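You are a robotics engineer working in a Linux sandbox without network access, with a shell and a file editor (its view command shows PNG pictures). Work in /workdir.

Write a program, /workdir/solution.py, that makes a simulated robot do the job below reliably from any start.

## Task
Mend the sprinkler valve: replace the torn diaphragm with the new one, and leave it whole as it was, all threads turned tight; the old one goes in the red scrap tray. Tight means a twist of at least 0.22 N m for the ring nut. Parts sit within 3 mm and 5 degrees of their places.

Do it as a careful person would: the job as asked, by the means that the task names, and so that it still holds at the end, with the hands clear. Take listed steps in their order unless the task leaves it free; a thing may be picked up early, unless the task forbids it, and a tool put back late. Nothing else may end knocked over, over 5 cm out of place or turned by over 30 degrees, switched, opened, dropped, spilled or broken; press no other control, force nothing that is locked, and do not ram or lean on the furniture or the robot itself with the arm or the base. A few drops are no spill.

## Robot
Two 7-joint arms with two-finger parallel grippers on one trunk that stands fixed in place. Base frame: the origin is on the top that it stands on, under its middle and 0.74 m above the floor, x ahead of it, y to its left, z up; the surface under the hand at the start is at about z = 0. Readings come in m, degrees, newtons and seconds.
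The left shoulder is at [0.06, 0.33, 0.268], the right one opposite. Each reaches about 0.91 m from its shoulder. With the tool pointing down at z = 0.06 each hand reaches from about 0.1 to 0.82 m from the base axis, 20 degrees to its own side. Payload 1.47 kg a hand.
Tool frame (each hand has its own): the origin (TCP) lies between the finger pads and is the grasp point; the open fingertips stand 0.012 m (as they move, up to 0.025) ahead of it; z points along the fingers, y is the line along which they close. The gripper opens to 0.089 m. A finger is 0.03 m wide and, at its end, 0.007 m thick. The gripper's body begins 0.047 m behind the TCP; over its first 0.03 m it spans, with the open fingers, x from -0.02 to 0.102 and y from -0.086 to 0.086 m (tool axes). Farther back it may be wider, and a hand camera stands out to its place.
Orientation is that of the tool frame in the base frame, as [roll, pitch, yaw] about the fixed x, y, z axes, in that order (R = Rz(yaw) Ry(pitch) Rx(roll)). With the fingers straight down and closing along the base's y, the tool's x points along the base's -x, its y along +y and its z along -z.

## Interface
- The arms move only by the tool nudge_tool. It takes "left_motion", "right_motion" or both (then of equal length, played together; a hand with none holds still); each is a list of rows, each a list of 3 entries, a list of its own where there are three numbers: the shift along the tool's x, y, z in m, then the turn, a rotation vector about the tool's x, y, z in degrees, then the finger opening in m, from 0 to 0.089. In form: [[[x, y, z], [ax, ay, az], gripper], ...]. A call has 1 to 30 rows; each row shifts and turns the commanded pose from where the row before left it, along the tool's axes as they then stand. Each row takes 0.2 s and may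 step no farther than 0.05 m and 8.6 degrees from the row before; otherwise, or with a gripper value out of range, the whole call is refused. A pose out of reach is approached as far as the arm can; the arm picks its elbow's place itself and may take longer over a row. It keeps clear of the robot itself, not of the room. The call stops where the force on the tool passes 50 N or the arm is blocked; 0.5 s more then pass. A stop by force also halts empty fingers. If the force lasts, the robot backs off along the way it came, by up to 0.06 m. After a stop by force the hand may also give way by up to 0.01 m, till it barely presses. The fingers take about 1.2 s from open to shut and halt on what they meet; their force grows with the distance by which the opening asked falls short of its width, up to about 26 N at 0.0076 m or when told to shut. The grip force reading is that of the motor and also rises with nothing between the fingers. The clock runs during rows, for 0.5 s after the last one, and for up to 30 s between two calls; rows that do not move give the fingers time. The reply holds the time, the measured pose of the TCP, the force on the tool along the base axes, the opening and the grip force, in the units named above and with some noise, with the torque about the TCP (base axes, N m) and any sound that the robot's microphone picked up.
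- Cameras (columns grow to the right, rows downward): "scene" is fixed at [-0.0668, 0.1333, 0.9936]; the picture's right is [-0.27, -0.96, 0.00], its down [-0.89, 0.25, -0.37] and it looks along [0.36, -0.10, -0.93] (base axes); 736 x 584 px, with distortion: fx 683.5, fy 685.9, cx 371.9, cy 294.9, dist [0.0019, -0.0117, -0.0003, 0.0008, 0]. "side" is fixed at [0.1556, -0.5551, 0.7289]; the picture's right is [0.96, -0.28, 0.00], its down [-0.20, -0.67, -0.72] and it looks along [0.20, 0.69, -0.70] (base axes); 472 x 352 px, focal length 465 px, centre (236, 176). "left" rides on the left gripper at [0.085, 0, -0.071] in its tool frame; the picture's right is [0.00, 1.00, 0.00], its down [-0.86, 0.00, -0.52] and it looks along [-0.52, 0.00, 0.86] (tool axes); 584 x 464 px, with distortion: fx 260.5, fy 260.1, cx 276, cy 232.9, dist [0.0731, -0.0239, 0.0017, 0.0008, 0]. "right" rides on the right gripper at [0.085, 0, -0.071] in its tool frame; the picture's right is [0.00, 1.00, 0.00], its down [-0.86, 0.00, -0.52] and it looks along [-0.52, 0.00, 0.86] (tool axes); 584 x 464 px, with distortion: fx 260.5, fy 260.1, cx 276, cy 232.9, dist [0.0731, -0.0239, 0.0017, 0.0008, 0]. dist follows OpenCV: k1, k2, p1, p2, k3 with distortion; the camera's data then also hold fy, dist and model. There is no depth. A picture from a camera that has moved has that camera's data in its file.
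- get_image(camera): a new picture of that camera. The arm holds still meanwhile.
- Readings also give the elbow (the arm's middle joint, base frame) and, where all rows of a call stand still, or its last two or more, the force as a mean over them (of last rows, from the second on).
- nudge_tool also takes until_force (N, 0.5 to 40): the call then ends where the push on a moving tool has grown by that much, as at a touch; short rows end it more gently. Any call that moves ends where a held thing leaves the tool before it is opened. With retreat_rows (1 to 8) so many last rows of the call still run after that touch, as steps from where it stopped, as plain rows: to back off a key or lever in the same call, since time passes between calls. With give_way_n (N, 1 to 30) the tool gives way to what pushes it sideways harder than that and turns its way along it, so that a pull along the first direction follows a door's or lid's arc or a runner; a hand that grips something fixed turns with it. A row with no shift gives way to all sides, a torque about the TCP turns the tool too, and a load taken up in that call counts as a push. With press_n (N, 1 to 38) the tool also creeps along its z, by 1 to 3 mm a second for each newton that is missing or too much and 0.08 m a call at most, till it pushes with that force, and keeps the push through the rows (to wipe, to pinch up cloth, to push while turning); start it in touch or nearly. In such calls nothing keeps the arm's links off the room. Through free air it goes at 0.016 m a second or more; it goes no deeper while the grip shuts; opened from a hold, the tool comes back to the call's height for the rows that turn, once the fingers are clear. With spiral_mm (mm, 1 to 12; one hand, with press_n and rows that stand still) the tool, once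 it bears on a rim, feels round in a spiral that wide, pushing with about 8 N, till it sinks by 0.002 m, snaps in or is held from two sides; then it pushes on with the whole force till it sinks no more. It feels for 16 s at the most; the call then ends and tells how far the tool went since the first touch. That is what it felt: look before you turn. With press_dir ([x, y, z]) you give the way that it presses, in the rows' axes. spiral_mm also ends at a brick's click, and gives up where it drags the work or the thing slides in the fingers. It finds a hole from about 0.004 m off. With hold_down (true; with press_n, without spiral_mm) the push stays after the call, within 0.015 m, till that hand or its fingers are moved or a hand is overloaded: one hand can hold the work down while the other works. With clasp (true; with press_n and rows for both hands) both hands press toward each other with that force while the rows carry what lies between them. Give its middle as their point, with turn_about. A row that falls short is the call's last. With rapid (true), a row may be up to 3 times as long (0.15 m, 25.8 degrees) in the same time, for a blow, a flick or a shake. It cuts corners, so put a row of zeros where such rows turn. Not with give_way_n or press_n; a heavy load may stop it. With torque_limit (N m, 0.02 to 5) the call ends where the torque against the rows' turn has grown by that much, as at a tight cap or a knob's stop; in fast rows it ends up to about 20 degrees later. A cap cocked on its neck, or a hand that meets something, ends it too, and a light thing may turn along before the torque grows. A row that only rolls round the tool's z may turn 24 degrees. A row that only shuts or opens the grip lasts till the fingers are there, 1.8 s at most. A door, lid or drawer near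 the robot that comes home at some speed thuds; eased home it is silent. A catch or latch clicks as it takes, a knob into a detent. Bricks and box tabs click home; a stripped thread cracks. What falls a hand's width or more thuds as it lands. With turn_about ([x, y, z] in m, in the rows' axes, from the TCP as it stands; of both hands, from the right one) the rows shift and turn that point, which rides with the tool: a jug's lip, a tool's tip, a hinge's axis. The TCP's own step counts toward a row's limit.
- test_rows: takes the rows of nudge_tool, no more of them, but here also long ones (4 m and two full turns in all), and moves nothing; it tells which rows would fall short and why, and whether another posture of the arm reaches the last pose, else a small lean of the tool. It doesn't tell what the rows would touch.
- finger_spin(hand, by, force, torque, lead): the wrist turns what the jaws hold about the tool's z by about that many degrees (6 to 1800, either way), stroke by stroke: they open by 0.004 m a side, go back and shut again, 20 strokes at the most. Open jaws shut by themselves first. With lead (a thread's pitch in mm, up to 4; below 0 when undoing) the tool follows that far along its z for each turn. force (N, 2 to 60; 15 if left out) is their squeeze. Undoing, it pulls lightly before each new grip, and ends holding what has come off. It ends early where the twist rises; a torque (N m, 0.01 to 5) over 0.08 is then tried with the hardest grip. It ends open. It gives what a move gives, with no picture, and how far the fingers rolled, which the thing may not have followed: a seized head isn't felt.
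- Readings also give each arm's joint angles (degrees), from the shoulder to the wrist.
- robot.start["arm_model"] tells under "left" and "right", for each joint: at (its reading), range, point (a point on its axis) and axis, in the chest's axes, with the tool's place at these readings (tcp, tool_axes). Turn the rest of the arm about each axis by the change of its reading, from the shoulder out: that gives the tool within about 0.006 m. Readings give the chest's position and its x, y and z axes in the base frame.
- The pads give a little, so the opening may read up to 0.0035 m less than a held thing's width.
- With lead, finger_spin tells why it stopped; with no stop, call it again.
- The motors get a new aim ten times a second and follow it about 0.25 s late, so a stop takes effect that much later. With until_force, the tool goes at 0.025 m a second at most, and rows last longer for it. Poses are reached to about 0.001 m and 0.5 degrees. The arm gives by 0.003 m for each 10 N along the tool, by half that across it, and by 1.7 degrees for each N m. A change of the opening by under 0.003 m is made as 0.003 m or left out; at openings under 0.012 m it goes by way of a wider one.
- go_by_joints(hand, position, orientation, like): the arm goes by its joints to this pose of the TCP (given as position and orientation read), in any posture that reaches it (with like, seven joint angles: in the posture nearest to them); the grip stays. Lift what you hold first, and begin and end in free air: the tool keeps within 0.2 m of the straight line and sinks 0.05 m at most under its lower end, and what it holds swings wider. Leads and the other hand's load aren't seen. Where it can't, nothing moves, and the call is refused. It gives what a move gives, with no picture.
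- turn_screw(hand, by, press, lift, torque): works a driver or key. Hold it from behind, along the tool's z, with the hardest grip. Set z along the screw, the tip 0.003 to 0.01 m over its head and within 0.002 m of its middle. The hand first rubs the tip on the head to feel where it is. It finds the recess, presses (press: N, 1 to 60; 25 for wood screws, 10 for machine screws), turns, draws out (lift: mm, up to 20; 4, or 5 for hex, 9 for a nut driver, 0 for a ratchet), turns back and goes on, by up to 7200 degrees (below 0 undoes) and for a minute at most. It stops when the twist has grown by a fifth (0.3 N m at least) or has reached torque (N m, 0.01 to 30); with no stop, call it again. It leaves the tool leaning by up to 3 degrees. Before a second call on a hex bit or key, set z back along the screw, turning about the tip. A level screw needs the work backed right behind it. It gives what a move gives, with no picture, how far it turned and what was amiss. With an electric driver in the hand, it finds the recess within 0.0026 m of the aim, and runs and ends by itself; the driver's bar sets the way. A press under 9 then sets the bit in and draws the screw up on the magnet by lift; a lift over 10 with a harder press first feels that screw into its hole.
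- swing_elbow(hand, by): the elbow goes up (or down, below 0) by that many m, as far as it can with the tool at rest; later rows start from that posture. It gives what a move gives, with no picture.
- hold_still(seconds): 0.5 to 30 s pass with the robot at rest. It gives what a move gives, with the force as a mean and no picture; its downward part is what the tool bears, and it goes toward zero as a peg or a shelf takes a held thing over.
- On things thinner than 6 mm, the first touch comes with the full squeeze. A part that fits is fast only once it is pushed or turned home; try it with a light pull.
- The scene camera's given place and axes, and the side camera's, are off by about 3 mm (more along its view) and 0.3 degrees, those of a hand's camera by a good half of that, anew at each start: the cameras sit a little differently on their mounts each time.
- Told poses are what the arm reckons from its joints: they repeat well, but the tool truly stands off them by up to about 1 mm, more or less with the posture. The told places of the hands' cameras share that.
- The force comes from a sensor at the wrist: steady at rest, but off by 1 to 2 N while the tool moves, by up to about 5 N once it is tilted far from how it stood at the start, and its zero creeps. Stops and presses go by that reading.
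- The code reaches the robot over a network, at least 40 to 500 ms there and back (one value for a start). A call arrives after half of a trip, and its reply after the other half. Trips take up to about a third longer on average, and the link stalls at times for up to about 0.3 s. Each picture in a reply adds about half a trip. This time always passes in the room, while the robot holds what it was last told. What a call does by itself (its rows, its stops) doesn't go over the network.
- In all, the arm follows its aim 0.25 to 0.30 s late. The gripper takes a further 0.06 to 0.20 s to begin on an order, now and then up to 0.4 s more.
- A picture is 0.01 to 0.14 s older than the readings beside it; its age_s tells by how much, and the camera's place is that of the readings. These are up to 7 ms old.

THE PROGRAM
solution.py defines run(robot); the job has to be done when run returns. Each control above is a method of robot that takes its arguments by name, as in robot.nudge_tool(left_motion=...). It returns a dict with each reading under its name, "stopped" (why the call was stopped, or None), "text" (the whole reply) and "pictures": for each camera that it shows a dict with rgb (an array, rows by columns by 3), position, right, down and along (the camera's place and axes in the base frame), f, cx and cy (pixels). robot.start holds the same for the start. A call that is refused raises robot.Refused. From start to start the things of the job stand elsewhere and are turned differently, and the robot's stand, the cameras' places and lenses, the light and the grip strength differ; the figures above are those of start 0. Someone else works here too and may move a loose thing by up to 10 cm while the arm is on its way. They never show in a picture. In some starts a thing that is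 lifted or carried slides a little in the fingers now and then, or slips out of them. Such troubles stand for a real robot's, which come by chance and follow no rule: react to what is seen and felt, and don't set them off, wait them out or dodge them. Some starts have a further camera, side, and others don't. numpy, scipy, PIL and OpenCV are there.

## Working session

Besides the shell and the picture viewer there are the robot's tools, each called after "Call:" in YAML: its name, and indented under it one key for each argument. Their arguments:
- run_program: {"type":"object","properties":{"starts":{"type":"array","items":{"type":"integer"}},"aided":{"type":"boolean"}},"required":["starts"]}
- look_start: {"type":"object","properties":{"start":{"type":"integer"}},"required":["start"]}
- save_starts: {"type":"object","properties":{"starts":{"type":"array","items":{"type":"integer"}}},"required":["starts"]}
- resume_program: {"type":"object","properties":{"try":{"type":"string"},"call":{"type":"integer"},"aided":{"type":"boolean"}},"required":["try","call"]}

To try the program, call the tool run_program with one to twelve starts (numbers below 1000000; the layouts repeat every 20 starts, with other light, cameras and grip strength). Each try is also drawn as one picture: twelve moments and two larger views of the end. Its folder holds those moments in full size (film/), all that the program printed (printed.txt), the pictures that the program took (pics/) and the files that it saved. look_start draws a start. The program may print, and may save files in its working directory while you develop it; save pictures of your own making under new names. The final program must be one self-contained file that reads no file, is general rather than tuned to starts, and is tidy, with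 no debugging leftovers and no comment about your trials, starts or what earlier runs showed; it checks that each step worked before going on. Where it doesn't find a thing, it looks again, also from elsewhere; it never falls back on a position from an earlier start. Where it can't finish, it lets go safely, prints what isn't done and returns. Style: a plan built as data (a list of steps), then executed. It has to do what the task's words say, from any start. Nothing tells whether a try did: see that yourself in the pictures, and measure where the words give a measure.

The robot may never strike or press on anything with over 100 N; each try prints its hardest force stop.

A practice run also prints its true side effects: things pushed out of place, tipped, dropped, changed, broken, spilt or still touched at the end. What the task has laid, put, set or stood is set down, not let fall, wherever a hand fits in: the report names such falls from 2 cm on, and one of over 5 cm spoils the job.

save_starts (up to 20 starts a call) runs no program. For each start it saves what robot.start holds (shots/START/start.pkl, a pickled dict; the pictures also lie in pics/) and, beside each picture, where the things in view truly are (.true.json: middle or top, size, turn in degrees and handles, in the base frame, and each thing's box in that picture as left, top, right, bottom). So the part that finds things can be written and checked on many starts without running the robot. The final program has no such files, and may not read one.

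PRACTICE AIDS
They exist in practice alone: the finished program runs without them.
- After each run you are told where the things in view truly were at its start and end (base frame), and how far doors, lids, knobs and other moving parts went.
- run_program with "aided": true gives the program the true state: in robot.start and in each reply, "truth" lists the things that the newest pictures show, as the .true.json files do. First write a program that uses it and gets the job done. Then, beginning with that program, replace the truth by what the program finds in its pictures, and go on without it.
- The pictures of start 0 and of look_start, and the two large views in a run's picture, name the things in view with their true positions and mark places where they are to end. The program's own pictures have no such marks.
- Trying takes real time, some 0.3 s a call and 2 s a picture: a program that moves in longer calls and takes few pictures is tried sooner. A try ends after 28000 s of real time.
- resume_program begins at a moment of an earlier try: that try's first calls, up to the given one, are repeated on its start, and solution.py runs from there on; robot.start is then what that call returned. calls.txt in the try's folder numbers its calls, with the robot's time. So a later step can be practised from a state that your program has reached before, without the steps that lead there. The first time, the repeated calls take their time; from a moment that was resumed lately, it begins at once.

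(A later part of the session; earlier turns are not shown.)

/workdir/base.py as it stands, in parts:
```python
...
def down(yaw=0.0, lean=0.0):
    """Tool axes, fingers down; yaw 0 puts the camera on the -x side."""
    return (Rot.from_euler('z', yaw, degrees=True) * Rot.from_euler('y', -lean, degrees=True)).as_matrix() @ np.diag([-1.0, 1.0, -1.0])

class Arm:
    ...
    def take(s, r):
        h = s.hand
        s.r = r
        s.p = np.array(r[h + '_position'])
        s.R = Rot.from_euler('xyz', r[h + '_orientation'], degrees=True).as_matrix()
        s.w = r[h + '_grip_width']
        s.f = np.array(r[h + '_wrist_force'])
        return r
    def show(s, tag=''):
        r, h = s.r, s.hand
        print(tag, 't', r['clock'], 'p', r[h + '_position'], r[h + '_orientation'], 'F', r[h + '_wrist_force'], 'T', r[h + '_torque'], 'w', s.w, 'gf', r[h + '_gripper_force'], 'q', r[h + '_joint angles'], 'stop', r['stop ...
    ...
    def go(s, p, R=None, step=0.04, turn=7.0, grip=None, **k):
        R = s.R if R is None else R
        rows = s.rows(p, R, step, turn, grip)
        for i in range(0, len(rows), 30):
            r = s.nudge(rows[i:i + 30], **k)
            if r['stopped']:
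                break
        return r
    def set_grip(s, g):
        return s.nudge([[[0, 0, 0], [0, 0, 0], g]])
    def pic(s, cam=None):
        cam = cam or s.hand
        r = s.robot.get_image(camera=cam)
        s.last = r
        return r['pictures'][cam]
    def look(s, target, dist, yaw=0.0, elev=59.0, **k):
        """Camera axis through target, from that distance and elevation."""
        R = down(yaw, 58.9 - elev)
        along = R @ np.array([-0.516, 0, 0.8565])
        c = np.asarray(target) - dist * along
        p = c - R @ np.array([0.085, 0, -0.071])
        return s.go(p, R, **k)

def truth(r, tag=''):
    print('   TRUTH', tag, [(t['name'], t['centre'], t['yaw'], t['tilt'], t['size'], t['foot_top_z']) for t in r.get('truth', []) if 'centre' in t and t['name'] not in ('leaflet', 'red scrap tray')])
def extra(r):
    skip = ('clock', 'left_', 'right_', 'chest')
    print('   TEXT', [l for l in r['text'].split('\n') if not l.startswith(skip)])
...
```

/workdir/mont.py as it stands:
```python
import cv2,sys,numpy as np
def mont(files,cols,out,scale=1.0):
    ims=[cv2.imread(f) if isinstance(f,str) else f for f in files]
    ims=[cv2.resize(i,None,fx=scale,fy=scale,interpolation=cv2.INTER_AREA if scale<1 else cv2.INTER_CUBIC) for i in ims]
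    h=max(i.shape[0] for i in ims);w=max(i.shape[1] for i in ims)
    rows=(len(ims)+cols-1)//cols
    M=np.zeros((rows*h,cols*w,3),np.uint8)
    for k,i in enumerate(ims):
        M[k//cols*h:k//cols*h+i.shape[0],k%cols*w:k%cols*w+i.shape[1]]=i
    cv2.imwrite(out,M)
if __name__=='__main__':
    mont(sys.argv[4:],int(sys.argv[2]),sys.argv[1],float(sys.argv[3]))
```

```bash
cd /workdir; d=$(ls -d runs/* | tail -1); cat $d/printed.txt; python3 mont.py tmp/m1.png 3 1 $(ls $d/pics/*png | grep -v 000_)
```

```text
R t 5.3 p [0.3099, 0.0073, 0.1699] [-179.8, 38.9, -99.8] F [0.0, 0.2, -0.2] T [0.05, 0.04, 0.0] w 0.0889 gf 0.0 q [110.4, -41.5, -76.1, 157.1, -60.4, 12.3, -174.6] stop None
 t 8.5 p [0.3306, 0.1199, 0.1196] [179.8, -0.2, 179.7] F [0.1, 0.1, 0.0] T [-0.01, 0.02, 0.0] w 0.0781 gf 0.1 q [69.7, -16.9, -32.4, 151.2, -12.9, 44.2, -132.5] stop None
 t 10.2 p [0.3297, 0.1204, 0.0984] [-179.6, 0.2, -179.8] F [0.3, -0.1, 0.2] T [0.01, 0.03, 0.01] w 0.0781 gf 0.1 q [69.9, -14.0, -33.3, 153.4, -12.0, 38.6, -133.1] stop None
 t 11.2 p [0.3301, 0.1188, 0.0983] [179.8, -0.1, 179.7] F [0.5, -0.3, 0.1] T [0.04, 0.08, 0.0] w 0.0781 gf 0.1 q [70.3, -13.3, -33.2, 152.6, -11.6, 39.4, -133.5] stop None
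   TRUTH  [('new diaphragm', [0.185, -0.134, 0.014], 113.0, 0, [0.039, 0.039, 0.027], [0.0, 0.027]), ('valve bonnet', [0.33, 0.12, 0.107], -90.0, 0, [0.047, 0.047, 0.063], [0.075, 0.138]), ('ring nut', [0.33, 0.12, 0.082], -90.0, 0, [0.059, 0.059, 0.019], [0.072, 0.091])]
spin t 31.4 p [0.3303, 0.1202, 0.0999] [179.4, 0.1, -0.4] F [0.1, -0.2, 0.2] T [0.02, 0.0, 0.01] w 0.0733 gf 0.0 q [44.0, -12.0, -6.6, 153.3, -1.3, 38.3, 38.1] stop None
   TEXT ['fingers rolled: -180.0', 'strokes: 3']
   TRUTH  [('new diaphragm', [0.185, -0.134, 0.014], 113.0, 0, [0.039, 0.039, 0.027], [0.0, 0.027]), ('valve bonnet', [0.33, 0.12, 0.107], -90.0, 0, [0.047, 0.047, 0.063], [0.075, 0.138]), ('ring nut', [0.33, 0.12, 0.083], 91.0, 0, [0.059, 0.059, 0.019], [0.074, 0.093])]
spin t 55.4 p [0.3306, 0.1203, 0.1015] [178.7, 0.2, -0.2] F [0.3, -0.5, 0.5] T [0.07, 0.04, 0.0] w 0.0733 gf 0.1 q [37.9, -12.4, -0.7, 153.6, 1.6, 38.2, 35.8] stop None
   TEXT ['fingers rolled: -180.0', 'strokes: 3']
   TRUTH  [('new diaphragm', [0.185, -0.134, 0.014], 113.0, 0, [0.039, 0.039, 0.027], [0.0, 0.027]), ('valve bonnet', [0.33, 0.12, 0.107], -90.0, 0, [0.047, 0.047, 0.063], [0.075, 0.138]), ('ring nut', [0.33, 0.12, 0.085], -89.0, 0, [0.059, 0.059, 0.019], [0.075, 0.094])]
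spin t 79.2 p [0.3303, 0.1205, 0.1022] [178.1, 0.1, -0.6] F [0.6, -0.4, 0.7] T [0.06, 0.08, -0.01] w 0.0733 gf 0.0 q [33.6, -12.8, 3.6, 153.9, 3.8, 38.0, 33.5] stop None
   TEXT ['fingers rolled: -180.0', 'strokes: 3']
   TRUTH  [('new diaphragm', [0.185, -0.134, 0.014], 113.0, 0, [0.039, 0.039, 0.027], [0.0, 0.027]), ('valve bonnet', [0.33, 0.12, 0.107], -90.0, 0, [0.047, 0.047, 0.063], [0.075, 0.138]), ('ring nut', [0.33, 0.12, 0.086], 91.0, 0, [0.059, 0.059, 0.019], [0.077, 0.096])]
spin t 103.1 p [0.331, 0.1209, 0.1034] [177.6, 0.1, -0.8] F [0.3, -0.4, 0.3] T [0.04, 0.04, 0.0] w 0.0733 gf 0.2 q [30.4, -13.2, 6.6, 154.0, 5.7, 37.9, 31.6] stop None
   TEXT ['fingers rolled: -180.0', 'strokes: 3']
   TRUTH  [('new diaphragm', [0.185, -0.134, 0.014], 113.0, 0, [0.039, 0.039, 0.027], [0.0, 0.027]), ('valve bonnet', [0.33, 0.12, 0.107], -90.0, 0, [0.047, 0.047, 0.063], [0.075, 0.138]), ('ring nut', [0.33, 0.12, 0.088], -88.0, 0, [0.059, 0.059, 0.019], [0.078, 0.097])]
spin t 125.7 p [0.3296, 0.1209, 0.1095] [177.4, -0.2, -0.9] F [0.2, -0.6, -0.1] T [0.08, 0.01, -0.01] w 0.0592 gf 25.4 q [27.4, -14.7, 9.9, 154.2, 7.2, 38.9, 30.5] stop it has come off its thread and is still held
   TEXT ['fingers rolled: -180.0', 'strokes: 3', 'stopped: it has come off its thread and is still held']
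   TRUTH  [('new diaphragm', [0.185, -0.134, 0.014], 113.0, 0, [0.039, 0.039, 0.027], [0.0, 0.027]), ('valve bonnet', [0.33, 0.12, 0.107], -90.0, 0, [0.047, 0.047, 0.063], [0.075, 0.138]), ('ring nut', [0.33, 0.12, 0.094], 93.0, 1, [0.059, 0.059, 0.019], [0.084, 0.104])]
```

View /workdir/tmp/m1.png

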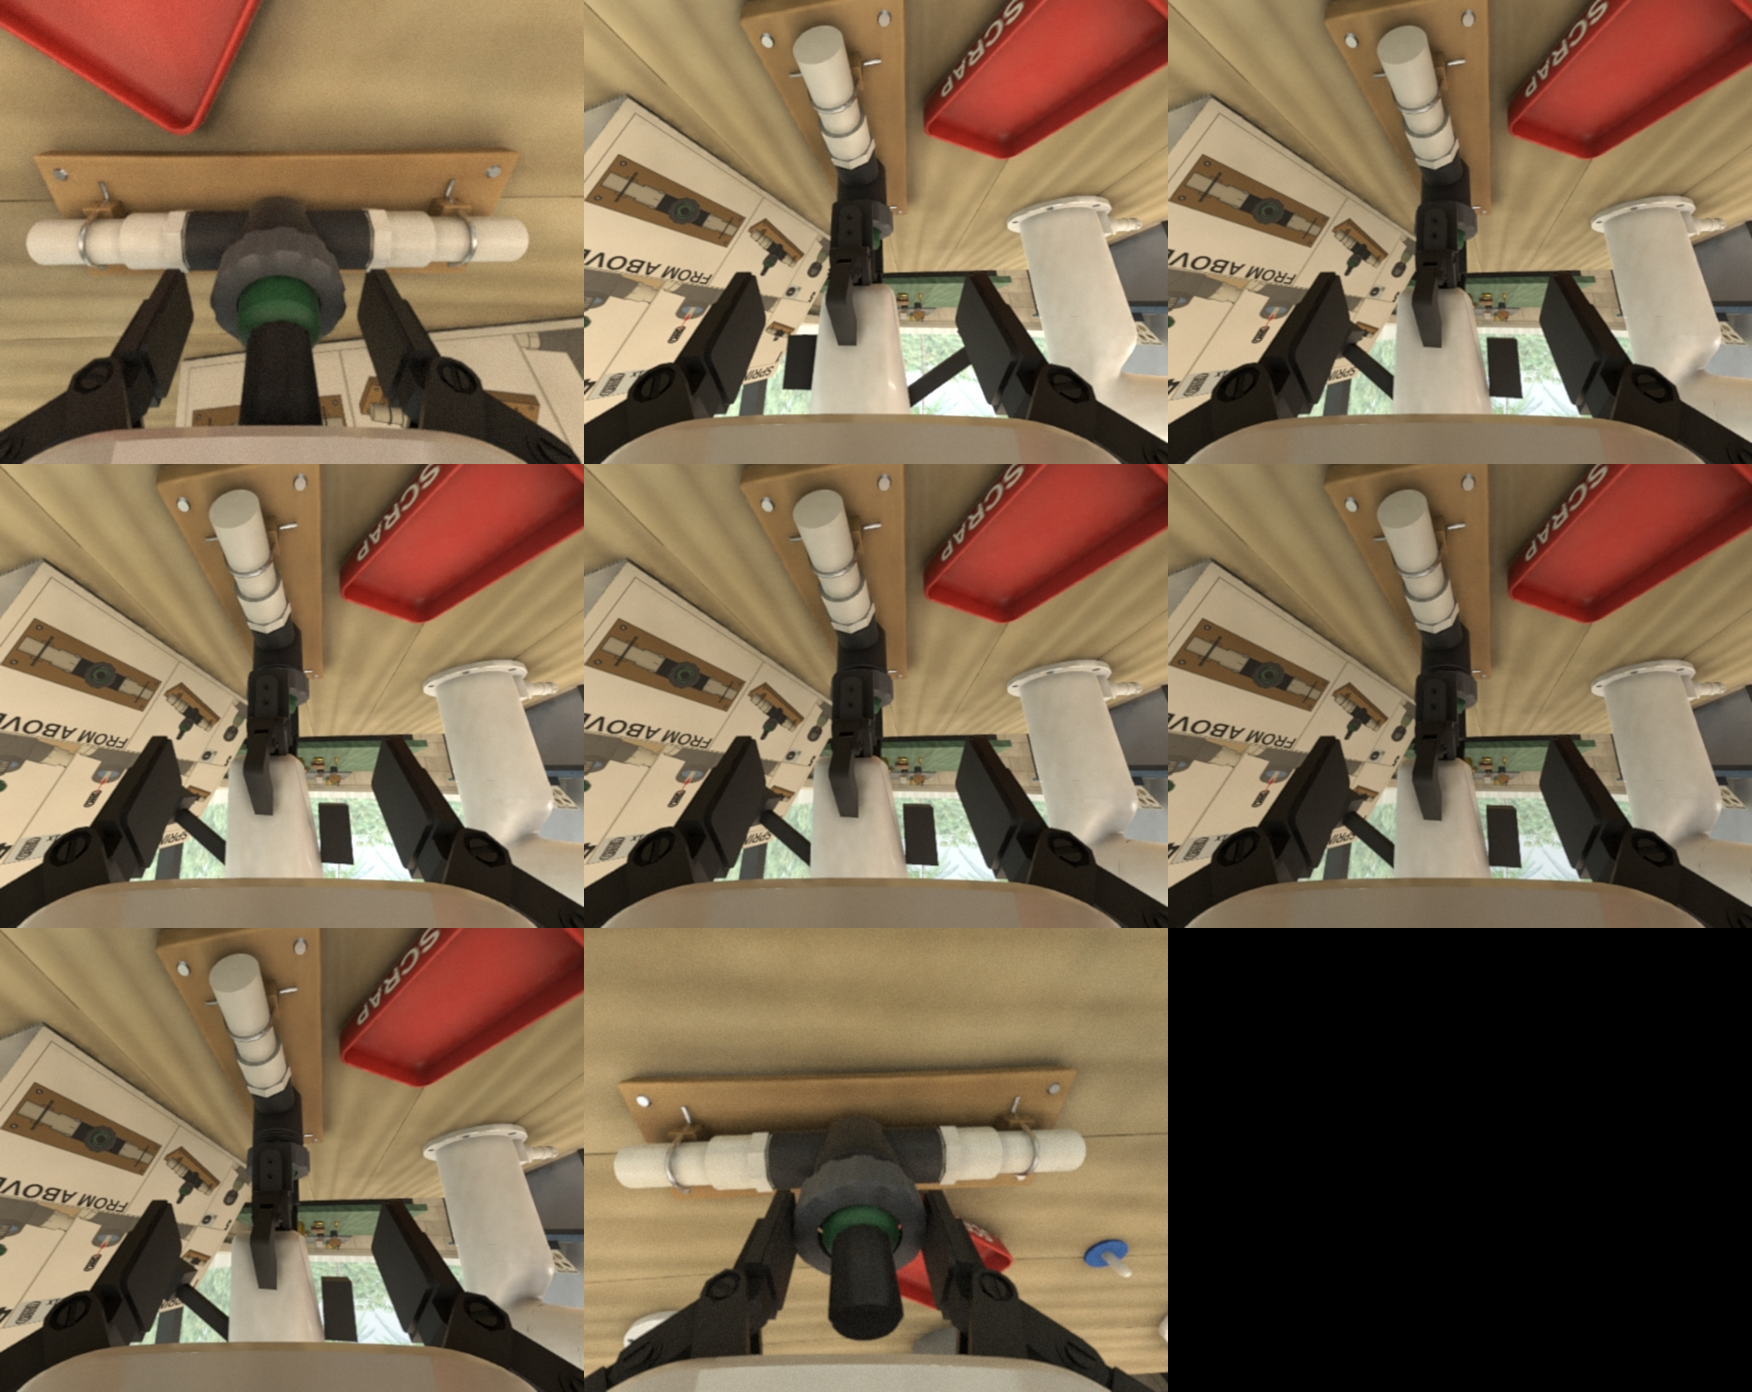

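```bash
cd /workdir; cat >> base.py <<'E'
def setdown(A, z, f=3):
    A.go([A.p[0], A.p[1], z + 0.008], A.R)
    r = A.go([A.p[0], A.p[1], z - 0.006], A.R, step=0.001, until_force=f); A.show('down'); extra(r)
E
cat > ex1.py <<'E'
def run(robot):
    L, Rr = Arm(robot, 'left'), Arm(robot, 'right')
    r = Rr.go([0.30, -0.3, 0.30], down(0))
    L.take(r)
    L.go([0.33, 0.12, 0.2], down(0), grip=0.078)
    L.go([0.33, 0.12, 0.11], down(0))
    L.go([0.33, 0.12, 0.098], down(0), step=0.005); L.show()
    r = L.take(robot.finger_spin(hand='left', by=-1080, force=25, lead=-3.0)); L.show('spin'); extra(r)
    L.grip = 0.0
    L.pic(); truth(L.last)
    L.go(L.p + [0, 0, 0.08], L.R, step=0.01); L.show('lifted')
    L.pic(); truth(L.last)
    L.go([0.33, 0.12, 0.2], down(91)); L.go([0.33, 0.12, 0.2], down(0)); L.show('turned')
    L.pic(); truth(L.last)
    L.go([0.30, 0.33, 0.2], down(0))
    setdown(L, 0.026)
    L.set_grip(0.075); L.go(L.p + [0, 0, 0.06]); L.pic(); truth(L.last)
    L.go([0.30, 0.33, 0.2], down(0))
    L.go([0.33, 0.12, 0.2], down(0), grip=0.05)
    L.go([0.33, 0.12, 0.15], down(0)); L.pic()
    L.go([0.33, 0.12, 0.138], down(0), step=0.005)
    L.set_grip(0.0); L.show('bonnet'); L.pic(); truth(L.last)
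    L.go(L.p + [0, 0, 0.06], L.R, step=0.005); L.show('lifted'); L.pic(); truth(L.last)
    L.go([0.33, -0.08, 0.2], down(0))
    setdown(L, 0.063)
    L.set_grip(0.05); L.go(L.p + [0, 0, 0.04]); L.pic(); truth(L.last)
    L.go([0.33, -0.08, 0.2], down(0), grip=0.089)
    L.go([0.33, 0.12, 0.2], down(0))
    L.go([0.33, 0.12, 0.13], down(0)); L.pic(); truth(L.last)
    L.look([0.33, 0.12, 0.08], 0.13, 0, 75); L.show(); L.pic()
    L.go([0.33, 0.12, 0.13], down(0))
    L.go([0.31, 0.12, 0.11], down(0)); L.pic()
    L.go([0.33, 0.12, 0.13], down(0))
E
cat base.py ex1.py > solution.py
```

```text
(no output)
```

Call:
run_program:
  starts: [0]
  aided: true

```text
start 0: the program ran to its end; ended at 141 s after 46 calls; force stops 0; side effects: none; picture: runs/004_start0/film.png
truly, at the start (base frame, m): new diaphragm middle [0.185, -0.134, 0.014], turned 113.0 degrees; valve bonnet middle [0.33, 0.12, 0.107], turned -90.0 degrees; ring nut middle [0.33, 0.12, 0.082], turned -90.0 degrees; red scrap tray top [0.201, 0.051, 0.004], turned 56.0 degrees; leaflet middle [0.555, 0.246, 0.133], turned -80.0 degrees; red scrap tray middle [0.201, 0.051, 0.013], turned 56.0 degrees
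truly, at the end (base frame, m): new diaphragm middle [0.185, -0.134, 0.014], turned 113.0 degrees; valve bonnet middle [0.33, 0.12, 0.107], turned -101.0 degrees; ring nut middle [0.33, 0.12, 0.089], turned 27.0 degrees; red scrap tray top [0.201, 0.051, 0.004], turned 56.0 degrees; red scrap tray middle [0.201, 0.051, 0.013], turned 56.0 degrees; leaflet middle [0.555, 0.246, 0.133], turned -80.0 degrees
s far along as the tool got
   TEXT ["left joints allow a turn about the tool's z of: [360.0, 0.0]", "stopped in row 13 (left hand): the force on the tool changed by as much as was asked; the commanded pose now lies on the row's line, as far along as the tool got"]
   TRUTH  [('new diaphragm', [0.185, -0.134, 0.014], 113.0, 0, [0.039, 0.039, 0.027], [0.0, 0.027]), ('valve bonnet', [0.33, 0.12, 0.107], -97.0, 0, [0.047, 0.047, 0.063], [0.075, 0.138]), ('ring nut', [0.33, 0.12, 0.089], 30.0, 0, [0.059, 0.059, 0.019], [0.079, 0.098])]
bonnet t 96.3 p [0.33, 0.1197, 0.138] [-179.8, 0.3, -179.8] F [0.4, -0.4, 0.3] T [0.07, 0.02, -0.01] w 0.0235 gf 26.3 q [-41.4, -62.2, 70.7, 145.5, 59.0, 77.1, 172.0] stop None
   TRUTH  [('new diaphragm', [0.185, -0.134, 0.014], 113.0, 0, [0.039, 0.039, 0.027], [0.0, 0.027]), ('valve bonnet', [0.33, 0.12, 0.107], -97.0, 0, [0.047, 0.047, 0.063], [0.075, 0.138]), ('ring nut', [0.33, 0.12, 0.089], 30.0, 0, [0.059, 0.059, 0.019], [0.079, 0.098])]
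lifted t 99.1 p [0.3292, 0.1191, 0.1896] [-179.8, 0.5, -179.8] F [0.4, -0.8, 0.3] T [0.1, 0.05, 0.0] w 0.0 gf 20.1 q [-40.7, -62.7, 62.7, 141.2, 52.8, 83.7, 173.5] stop stopped in row 11 (left hand): the held thing left the tool; the commanded pose is now the measured one
   TRUTH  [('new diaphragm', [0.185, -0.134, 0.014], 113.0, 0, [0.039, 0.039, 0.027], [0.0, 0.027]), ('valve bonnet', [0.33, 0.12, 0.107], -101.0, 0, [0.047, 0.047, 0.063], [0.075, 0.138]), ('ring nut', [0.33, 0.12, 0.089], 27.0, 0, [0.059, 0.059, 0.019], [0.079, 0.098])]
down t 129.2 p [0.3291, 0.047, 0.1761] [-179.8, 0.3, -179.8] F [0.2, -0.4, 0.4] T [0.04, 0.03, 0.0] w 0.0 gf 19.9 q [-49.3, -78.6, 68.3, 131.8, 67.1, 97.6, 175.3] stop None
   TEXT ["left joints allow a turn about the tool's z of: [360.0, 0.0]"]
   TRUTH  [('new diaphragm', [0.185, -0.134, 0.014], 113.0, 0, [0.039, 0.039, 0.027], [0.0, 0.027]), ('valve bonnet', [0.33, 0.12, 0.107], -101.0, 0, [0.047, 0.047, 0.063], [0.075, 0.138]), ('ring nut', [0.33, 0.12, 0.089], 27.0, 0, [0.059, 0.059, 0.019], [0.079, 0.098])]
   TRUTH  [('new diaphragm', [0.185, -0.134, 0.014], 113.0, 0, [0.039, 0.039, 0.027], [0.0, 0.027]), ('valve bonnet', [0.33, 0.12, 0.107], -101.0, 0, [0.047, 0.047, 0.063], [0.075, 0.138]), ('ring nut', [0.33, 0.12, 0.089], 27.0, 0, [0.059, 0.059, 0.019], [0.079, 0.098])]
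 t 137.8 p [0.3586, 0.12, 0.1143] [-179.6, -16.2, -179.8] F [0.6, -0.7, -0.4] T [0.09, 0.07, -0.03] w 0.0889 gf 0.0 q [-66.7, -58.9, 83.4, 130.1, 58.0, 90.9, 165.8] stop None
```

```bash
cd /workdir; cat > crop.py <<'E'
import sys,glob,cv2
from mont import mont
d=sys.argv[1]; cols=int(sys.argv[2]); sc=float(sys.argv[3]); x0,y0,x1,y1=map(int,sys.argv[4].split(','))
sel=sys.argv[5:] 
fs=sorted(glob.glob(d+'/pics/*.png'))
fs=[f for f in fs if not f.split('/')[-1].startswith('000_') and ('left' in f or 'right' in f)]
if sel: fs=[f for f in fs if any(f.split('/')[-1].startswith(s) for s in sel)]
ims=[]
for f in fs:
    im=cv2.rotate(cv2.imread(f)[y0:y1,x0:x1],cv2.ROTATE_180)
    im=(255*(im/255.)**0.7).astype('uint8')
    im=cv2.resize(im,None,fx=sc,fy=sc,interpolation=cv2.INTER_CUBIC)
    cv2.putText(im,f.split('/')[-1][:-4],(4,16),0,0.55,(0,255,255),2)
    ims.append(im)
mont(ims,cols,'tmp/m1.png')
E
d=$(ls -d runs/* | tail -1); cat $d/printed.txt | sed "s/('new diaphragm', \[0.185, -0.134, 0.014\], 113.0, 0, \[0.039, 0.039, 0.027\], \[0.0, 0.027\]), //"; python3 crop.py $d 4 1.7 156,120,396,400
```

```text
 t 6.8 p [0.33, 0.1198, 0.0984] [180.0, 0.0, 179.7] F [0.1, -0.1, 0.6] T [0.02, 0.01, 0.01] w 0.0781 gf 0.0 q [70.2, -13.6, -33.4, 152.9, -11.8, 39.1, -133.6] stop None
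spin t 70.3 p [0.3304, 0.1203, 0.1049] [-179.7, -0.1, 120.1] F [0.4, -0.5, 0.8] T [0.07, 0.03, 0.0] w 0.0733 gf 0.0 q [12.7, -13.6, 25.7, 152.4, 9.5, 40.5, 150.6] stop None
   TEXT ['fingers rolled: -841.0', 'strokes: 6']
   TRUTH  [('valve bonnet', [0.33, 0.12, 0.107], -90.0, 0, [0.047, 0.047, 0.063], [0.075, 0.138]), ('ring nut', [0.33, 0.12, 0.089], 32.0, 0, [0.059, 0.059, 0.019], [0.079, 0.098])]
lifted t 73.1 p [0.3309, 0.1198, 0.186] [-179.8, 0.2, 120.1] F [0.8, -0.6, 0.5] T [0.08, 0.1, -0.02] w 0.0 gf 18.9 q [13.3, -23.9, 23.1, 145.7, 11.2, 56.9, 148.5] stop stopped in row 9 (left hand): the held thing left the tool; the commanded pose is now the measured one
   TRUTH  [('valve bonnet', [0.33, 0.12, 0.107], -97.0, 0, [0.047, 0.047, 0.063], [0.075, 0.138]), ('ring nut', [0.33, 0.12, 0.089], 30.0, 0, [0.059, 0.059, 0.019], [0.079, 0.098])]
turned t 77.3 p [0.3294, 0.1206, 0.2005] [180.0, -0.3, -179.7] F [0.2, -0.5, 0.5] T [0.06, 0.02, 0.0] w 0.0 gf 18.9 q [-48.7, -73.9, 61.5, 138.4, 57.9, 95.9, 167.4] stop None
   TRUTH  [('valve bonnet', [0.33, 0.12, 0.107], -97.0, 0, [0.047, 0.047, 0.063], [0.075, 0.138]), ('ring nut', [0.33, 0.12, 0.089], 30.0, 0, [0.059, 0.059, 0.019], [0.079, 0.098])]
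down t 85.2 p [0.3012, 0.3295, 0.0245] [-179.9, 0.1, 179.8] F [0.5, -0.2, 0.8] T [0.0, 0.07, -0.01] w 0.0 gf 19.0 q [-34.5, -19.4, 45.8, 173.3, 35.3, 24.5, 156.6] stop stopped in row 13 (left hand): the force on the tool changed by as much as was asked; the commanded pose now lies on the row's line, as far along as the tool got
   TEXT ["left joints allow a turn about the tool's z of: [360.0, 0.0]", "stopped in row 13 (left hand): the force on the tool changed by as much as was asked; the commanded pose now lies on the row's line, as far along as the tool got"]
   TRUTH  [('valve bonnet', [0.33, 0.12, 0.107], -97.0, 0, [0.047, 0.047, 0.063], [0.075, 0.138]), ('ring nut', [0.33, 0.12, 0.089], 30.0, 0, [0.059, 0.059, 0.019], [0.079, 0.098])]
bonnet t 96.3 p [0.33, 0.1197, 0.138] [-179.8, 0.3, -179.8] F [0.4, -0.4, 0.3] T [0.07, 0.02, -0.01] w 0.0235 gf 26.3 q [-41.4, -62.2, 70.7, 145.5, 59.0, 77.1, 172.0] stop None
   TRUTH  [('valve bonnet', [0.33, 0.12, 0.107], -97.0, 0, [0.047, 0.047, 0.063], [0.075, 0.138]), ('ring nut', [0.33, 0.12, 0.089], 30.0, 0, [0.059, 0.059, 0.019], [0.079, 0.098])]
lifted t 99.1 p [0.3292, 0.1191, 0.1896] [-179.8, 0.5, -179.8] F [0.4, -0.8, 0.3] T [0.1, 0.05, 0.0] w 0.0 gf 20.1 q [-40.7, -62.7, 62.7, 141.2, 52.8, 83.7, 173.5] stop stopped in row 11 (left hand): the held thing left the tool; the commanded pose is now the measured one
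   TRUTH  [('valve bonnet', [0.33, 0.12, 0.107], -101.0, 0, [0.047, 0.047, 0.063], [0.075, 0.138]), ('ring nut', [0.33, 0.12, 0.089], 27.0, 0, [0.059, 0.059, 0.019], [0.079, 0.098])]
down t 129.2 p [0.3291, 0.047, 0.1761] [-179.8, 0.3, -179.8] F [0.2, -0.4, 0.4] T [0.04, 0.03, 0.0] w 0.0 gf 19.9 q [-49.3, -78.6, 68.3, 131.8, 67.1, 97.6, 175.3] stop None
   TEXT ["left joints allow a turn about the tool's z of: [360.0, 0.0]"]
   TRUTH  [('valve bonnet', [0.33, 0.12, 0.107], -101.0, 0, [0.047, 0.047, 0.063], [0.075, 0.138]), ('ring nut', [0.33, 0.12, 0.089], 27.0, 0, [0.059, 0.059, 0.019], [0.079, 0.098])]
   TRUTH  [('valve bonnet', [0.33, 0.12, 0.107], -101.0, 0, [0.047, 0.047, 0.063], [0.075, 0.138]), ('ring nut', [0.33, 0.12, 0.089], 27.0, 0, [0.059, 0.059, 0.019], [0.079, 0.098])]
 t 137.8 p [0.3586, 0.12, 0.1143] [-179.6, -16.2, -179.8] F [0.6, -0.7, -0.4] T [0.09, 0.07, -0.03] w 0.0889 gf 0.0 q [-66.7, -58.9, 83.4, 130.1, 58.0, 90.9, 165.8] stop None
```

View /workdir/tmp/m1.png

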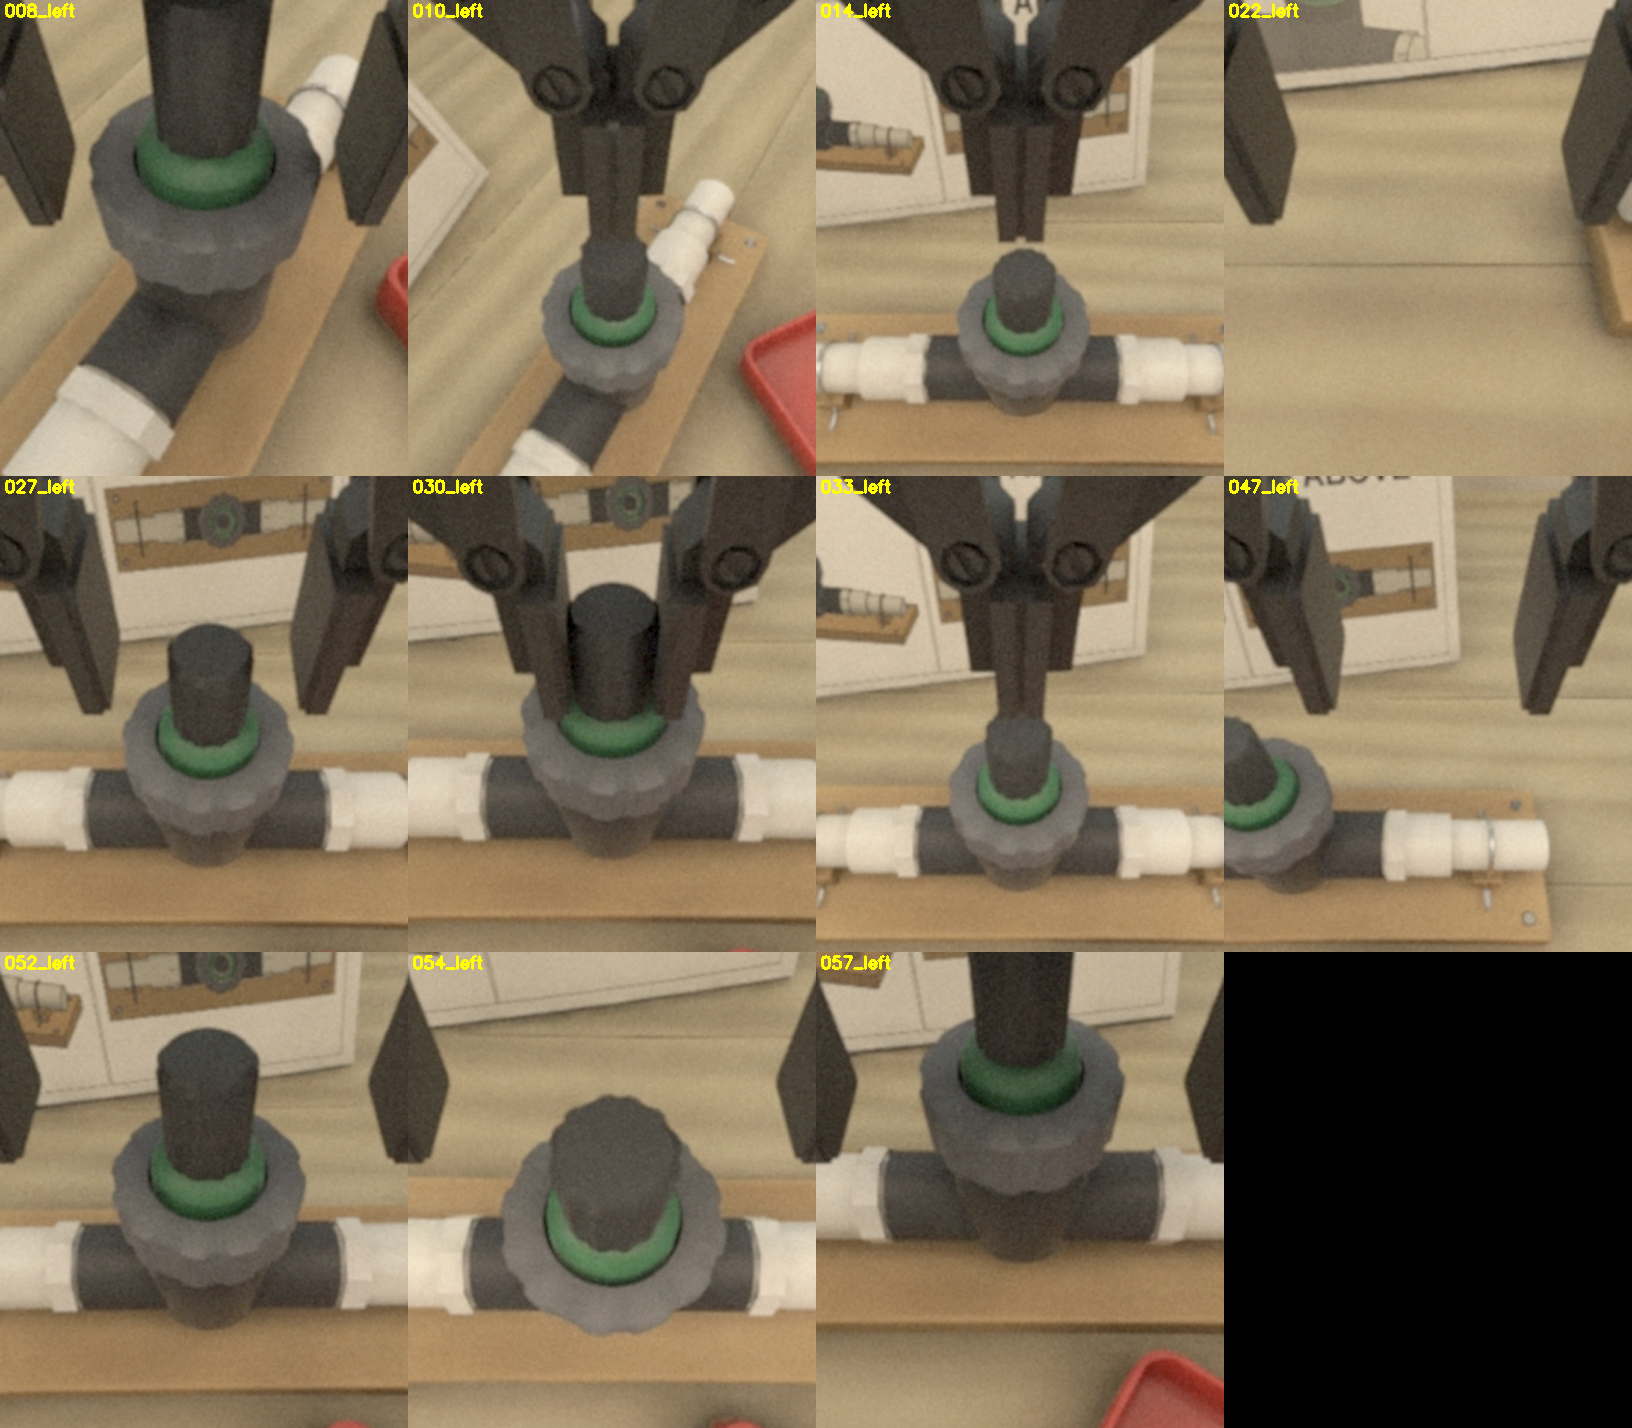

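```bash
cd /workdir
cat > base.py <<'E'
import math
import numpy as np
import cv2
from scipy.spatial.transform import Rotation as Rot

def down(yaw=0.0, lean=0.0):
    return (Rot.from_euler('z', yaw, degrees=True) * Rot.from_euler('y', -lean, degrees=True)).as_matrix() @ np.diag([-1.0, 1.0, -1.0])

class Arm:
    def __init__(s, robot, hand):
        s.robot, s.hand = robot, hand
        s.take(robot.start)
        s.cp, s.cR = s.p.copy(), s.R.copy()
        s.yaw, s.lean = 0.0, 0.0
        s.grip = min(0.089, robot.start[hand + '_grip_width'])
    def take(s, r):
        h = s.hand
        s.r = r
        s.p = np.array(r[h + '_position'])
        s.R = Rot.from_euler('xyz', r[h + '_orientation'], degrees=True).as_matrix()
        s.w = r[h + '_grip_width']
        s.f = np.array(r[h + '_wrist_force'])
        return r
    def show(s, tag=''):
        r, h = s.r, s.hand
        print(tag, 't', r['clock'], 'p', r[h + '_position'], 'err', np.round(1000 * (s.p - s.cp), 1), np.round(Rot.from_matrix(s.R @ s.cR.T).as_rotvec(degrees=True), 1), 'F', r[h + '_wrist_force'], 'T', r[h + '_torque'], 'w', s.w, 'gf', r[h + '_gripper_force'], 'q', [round(q) for q in r[h + '_joint angles']], (r['stopped'] or '')[:90])
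    def go(s, p=None, yaw=None, lean=0.0, step=0.04, turn=8.0, grip=None, hold=0, **k):
        p = s.cp.copy() if p is None else np.asarray(p, float)
        yaw = s.yaw if yaw is None else yaw
        g = s.grip = s.grip if grip is None else grip
        n = max(1, math.ceil(np.linalg.norm(p - s.cp) / step), math.ceil((abs(yaw - s.yaw) + abs(lean - s.lean)) / turn))
        way = [(s.cp + (p - s.cp) * i / n, s.yaw + (yaw - s.yaw) * i / n, s.lean + (lean - s.lean) * i / n) for i in range(1, n + 1)]
        way += [way[-1]] * hold
        for i in range(0, len(way), 30):
            rows, p0 = [], s.cp
            for q, y, l in way[i:i + 30]:
                R = down(y, l)
                rows.append([(s.cR.T @ (q - s.cp)).tolist(), Rot.from_matrix(s.cR.T @ R).as_rotvec(degrees=True).tolist(), g])
                s.cp, s.cR, s.yaw, s.lean = q, R, y, l
            r = s.take(s.robot.nudge_tool(**{s.hand + '_motion': rows}, **k))
            if r['stopped']:
                d = s.cp - p0
                ym = math.degrees(math.atan2(-s.R[0, 1], s.R[1, 1]))
                if 'measured one' in r['stopped']:
                    s.cp, s.cR = s.p.copy(), s.R.copy()
                    s.yaw += (ym - s.yaw + 180) % 360 - 180
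                else:
                    if np.linalg.norm(d) > 1e-6: s.cp = p0 + d * ((s.p - p0) @ d) / (d @ d)
                    if abs(way[0][1] - way[-1][1]) > 1:
                        s.yaw += (ym - s.yaw + 180) % 360 - 180; s.cR = down(s.yaw)
                break
        return r
    def by(s, dz, **k):
        return s.go(s.cp + [0, 0, dz], **k)
    def set_grip(s, g):
        s.grip = g
        return s.take(s.robot.nudge_tool(**{s.hand + '_motion': [[[0, 0, 0], [0, 0, 0], g]]}))
    def pic(s, cam=None):
        cam = cam or s.hand
        r = s.robot.get_image(camera=cam)
        s.last = r
        return r['pictures'][cam]
    def look(s, target, dist, yaw=0.0, elev=59.0, **k):
        R = down(yaw, 58.9 - elev)
        c = np.asarray(target) - dist * (R @ np.array([-0.516, 0, 0.8565]))
        return s.go(c - R @ np.array([0.085, 0, -0.071]), yaw, 58.9 - elev, **k)

def truth(r, tag='', skip=('leaflet', 'red scrap tray')):
    print('   TRUTH', tag, [(t['name'], t['centre'], t['yaw'], t['tilt'], t['size'][0], t['foot_top_z']) for t in r.get('truth', []) if 'centre' in t and t['name'] not in skip])
def extra(r):
    skip = ('clock', 'left_', 'right_', 'chest', 'left joints', 'right joints')
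    print('   TEXT', [l for l in r['text'].split('\n') if not l.startswith(skip)])
def setdown(A, z, f=3):
    A.go([A.cp[0], A.cp[1], z + 0.008])
    r = A.go([A.cp[0], A.cp[1], z - 0.006], step=0.001, until_force=f); A.show('down')
E
cat > ex1.py <<'E'
def run(robot):
    sk = ('leaflet', 'red scrap tray', 'new diaphragm')
    L, Rr = Arm(robot, 'left'), Arm(robot, 'right')
    r = Rr.go([0.30, -0.38, 0.30])
    L.take(r)
    L.go([0.33, 0.12, 0.2], grip=0.078); L.show('a')
    L.go(hold=5); L.show('hold')
    for i in range(5):
        L.go(L.cp + [0.0003, 0, 0]); L.show('dx')
    for i in range(5):
        L.go(L.cp + [-0.0003, 0, 0]); L.show('-dx')
    L.go([0.33, 0.12, 0.098]); L.show()
    for i in range(6):
        L.set_grip(0.0); L.go(hold=3); L.show('grip')
        L.go(L.cp + [0, 0, 0.0015], 180, turn=8); L.show('turned')
        z = L.cp[2]
        r = L.by(0.004, step=0.001, until_force=6); L.show('pull')
        if not r['stopped'] and L.f[2] > -3: break
        L.go([0.33, 0.12, z]); L.set_grip(0.072)
        L.go(None, 0, turn=22); L.show('back')
    L.pic(); truth(L.last, '', sk)
    L.go(L.cp + [0, 0, 0.08], step=0.01); L.show('lifted')
    L.go([0.33, 0.12, 0.2], 0); L.show('turned')
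    L.pic(); truth(L.last, '', sk)
    L.go([0.33, -0.15, 0.2])
    setdown(L, 0.026)
    L.set_grip(0.075); L.by(0.06); L.pic(); truth(L.last, '', sk)
    L.go([0.33, -0.15, 0.2])
    L.go([0.33, 0.12, 0.2], grip=0.05)
    L.go([0.33, 0.12, 0.15]); L.pic()
    L.go([0.33, 0.12, 0.138], step=0.005)
    L.set_grip(0.0); L.show('bonnet')
    L.by(0.06, step=0.005); L.show('lifted'); L.pic(); truth(L.last, '', sk)
    L.go([0.33, -0.065, 0.2])
    setdown(L, 0.063)
    L.set_grip(0.05); L.by(0.04); L.pic(); truth(L.last, '', sk)
    L.go([0.33, -0.065, 0.2], grip=0.089)
    L.go([0.33, 0.12, 0.2])
    L.go([0.33, 0.12, 0.13]); L.pic(); truth(L.last, '', sk)
    L.look([0.33, 0.12, 0.08], 0.13, 0, 75); L.show(); L.pic()
    L.go([0.33, 0.12, 0.13])
    L.go([0.31, 0.12, 0.11]); L.pic()
    L.go([0.33, 0.12, 0.13])
E
cat base.py ex1.py > solution.py
```

```text
(no output)
```

Call:
run_program:
  starts: [0]
  aided: true

```text
start 0: the program ran to its end; ended at 139 s after 80 calls; force stops 0; side effects: none; picture: runs/005_start0/film.png
truly, at the start (base frame, m): new diaphragm middle [0.185, -0.134, 0.014], turned 113.0 degrees; valve bonnet middle [0.33, 0.12, 0.107], turned -90.0 degrees; ring nut middle [0.33, 0.12, 0.082], turned -90.0 degrees; red scrap tray top [0.201, 0.051, 0.004], turned 56.0 degrees; leaflet middle [0.555, 0.246, 0.133], turned -80.0 degrees; red scrap tray middle [0.201, 0.051, 0.013], turned 56.0 degrees
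truly, at the end (base frame, m): new diaphragm middle [0.185, -0.134, 0.014], turned 113.0 degrees; valve spring middle [0.33, 0.12, 0.087], turned -90.0 degrees; valve bonnet middle [0.331, -0.065, 0.032], turned -90.0 degrees; ring nut middle [0.331, -0.15, 0.01], turned -85.0 degrees; torn diaphragm middle [0.33, 0.12, 0.084], turned -90.0 degrees; red scrap tray top [0.201, 0.051, 0.004], turned 56.0 degrees; red scrap tray middle [0.201, 0.051, 0.013], turned 56.0 degrees; leaflet middle [0.555, 0.246, 0.133], turned -80.0 degrees
75, 0.138]), ('ring nut', [0.329, 0.119, 0.094], 91.0, 1, 0.059, [0.084, 0.103])]
lifted t 91.8 p [0.3295, 0.1198, 0.1908] err [-0.5 -0.2  1.3] [ 0.1 -0.1  0.3] F [0.4, -0.3, -0.2] T [0.03, 0.05, 0.0] w 0.0587 gf 25.1 q [42, -23, -4, 145, -2, 57, 40] 
turned t 97.1 p [0.3296, 0.1197, 0.2015] err [-0.4 -0.3  1.5] [ 0.  -0.1  0.4] F [0.2, -0.6, 0.0] T [0.09, 0.03, 0.0] w 0.0587 gf 24.6 q [76, -28, -34, 144, -18, 62, -126] 
   TRUTH  [('valve bonnet', [0.33, 0.12, 0.107], -90.0, 0, 0.047, [0.075, 0.138]), ('ring nut', [0.33, 0.12, 0.185], -85.0, 0, 0.059, [0.176, 0.195])]
down t 104.7 p [0.3315, -0.1505, 0.0261] err [ 1.5 -0.5  0. ] [ 0.1 -0.1  0.6] F [0.6, -0.3, 1.0] T [0.06, 0.08, 0.0] w 0.0587 gf 24.8 q [82, 35, -24, 108, 20, 41, -132] stopped in row 14 (left hand): the force on the tool changed by as much as was asked; the 
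   TRUTH  [('valve bonnet', [0.33, 0.12, 0.107], -90.0, 0, 0.047, [0.075, 0.138]), ('ring nut', [0.331, -0.15, 0.01], -85.0, 0, 0.059, [0.0, 0.019])]
bonnet t 115.3 p [0.33, 0.1196, 0.1383] err [ 0.  -0.4  0.3] [ 0.  -0.1  0.1] F [0.7, -0.9, 0.9] T [0.09, 0.06, 0.0] w 0.024 gf 25.5 q [76, -21, -38, 150, -18, 49, -128] 
lifted t 118.4 p [0.3297, 0.1196, 0.1982] err [-0.3 -0.4  0.2] [ 0.  -0.1  0.1] F [0.3, -0.3, -0.8] T [0.03, 0.03, 0.0] w 0.024 gf 26.2 q [76, -28, -35, 144, -18, 61, -127] 
   TRUTH  [('valve spring', [0.33, 0.12, 0.087], -90.0, 0, 0.016, [0.074, 0.099]), ('valve bonnet', [0.33, 0.12, 0.167], -90.0, 0, 0.047, [0.135, 0.198]), ('ring nut', [0.331, -0.15, 0.01], -85.0, 0, 0.059, [0.0, 0.019]), ('torn diaphragm', [0.33, 0.12, 0.084], -90.0, 0, 0.039, [0.07, 0.097])]
down t 126.6 p [0.3311, -0.0656, 0.0634] err [ 1.1 -0.6  0. ] [ 0.  -0.1  0.1] F [0.4, -0.7, 1.1] T [0.09, 0.02, 0.0] w 0.024 gf 26.0 q [84, 19, -28, 126, 14, 39, -134] stopped in row 12 (left hand): the force on the tool changed by as much as was asked; the 
   TRUTH  [('valve bonnet', [0.331, -0.065, 0.032], -90.0, 0, 0.047, [0.0, 0.063]), ('ring nut', [0.331, -0.15, 0.01], -85.0, 0, 0.059, [0.0, 0.019])]
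   TRUTH  [('valve spring', [0.33, 0.12, 0.087], -90.0, 0, 0.016, [0.074, 0.099]), ('valve bonnet', [0.331, -0.065, 0.032], -90.0, 0, 0.047, [0.0, 0.063]), ('ring nut', [0.331, -0.15, 0.01], -85.0, 0, 0.059, [0.0, 0.019]), ('torn diaphragm', [0.33, 0.12, 0.084], -90.0, 0, 0.039, [0.07, 0.097])]
 t 135.0 p [0.3587, 0.1197, 0.1138] err [ 0.3 -0.3  0. ] [-0.2  0.1  0.4] F [0.8, -0.6, 0.4] T [0.07, 0.08, -0.01] w 0.0889 gf 0.0 q [82, 1, -52, 135, 10, 59, -156]
```

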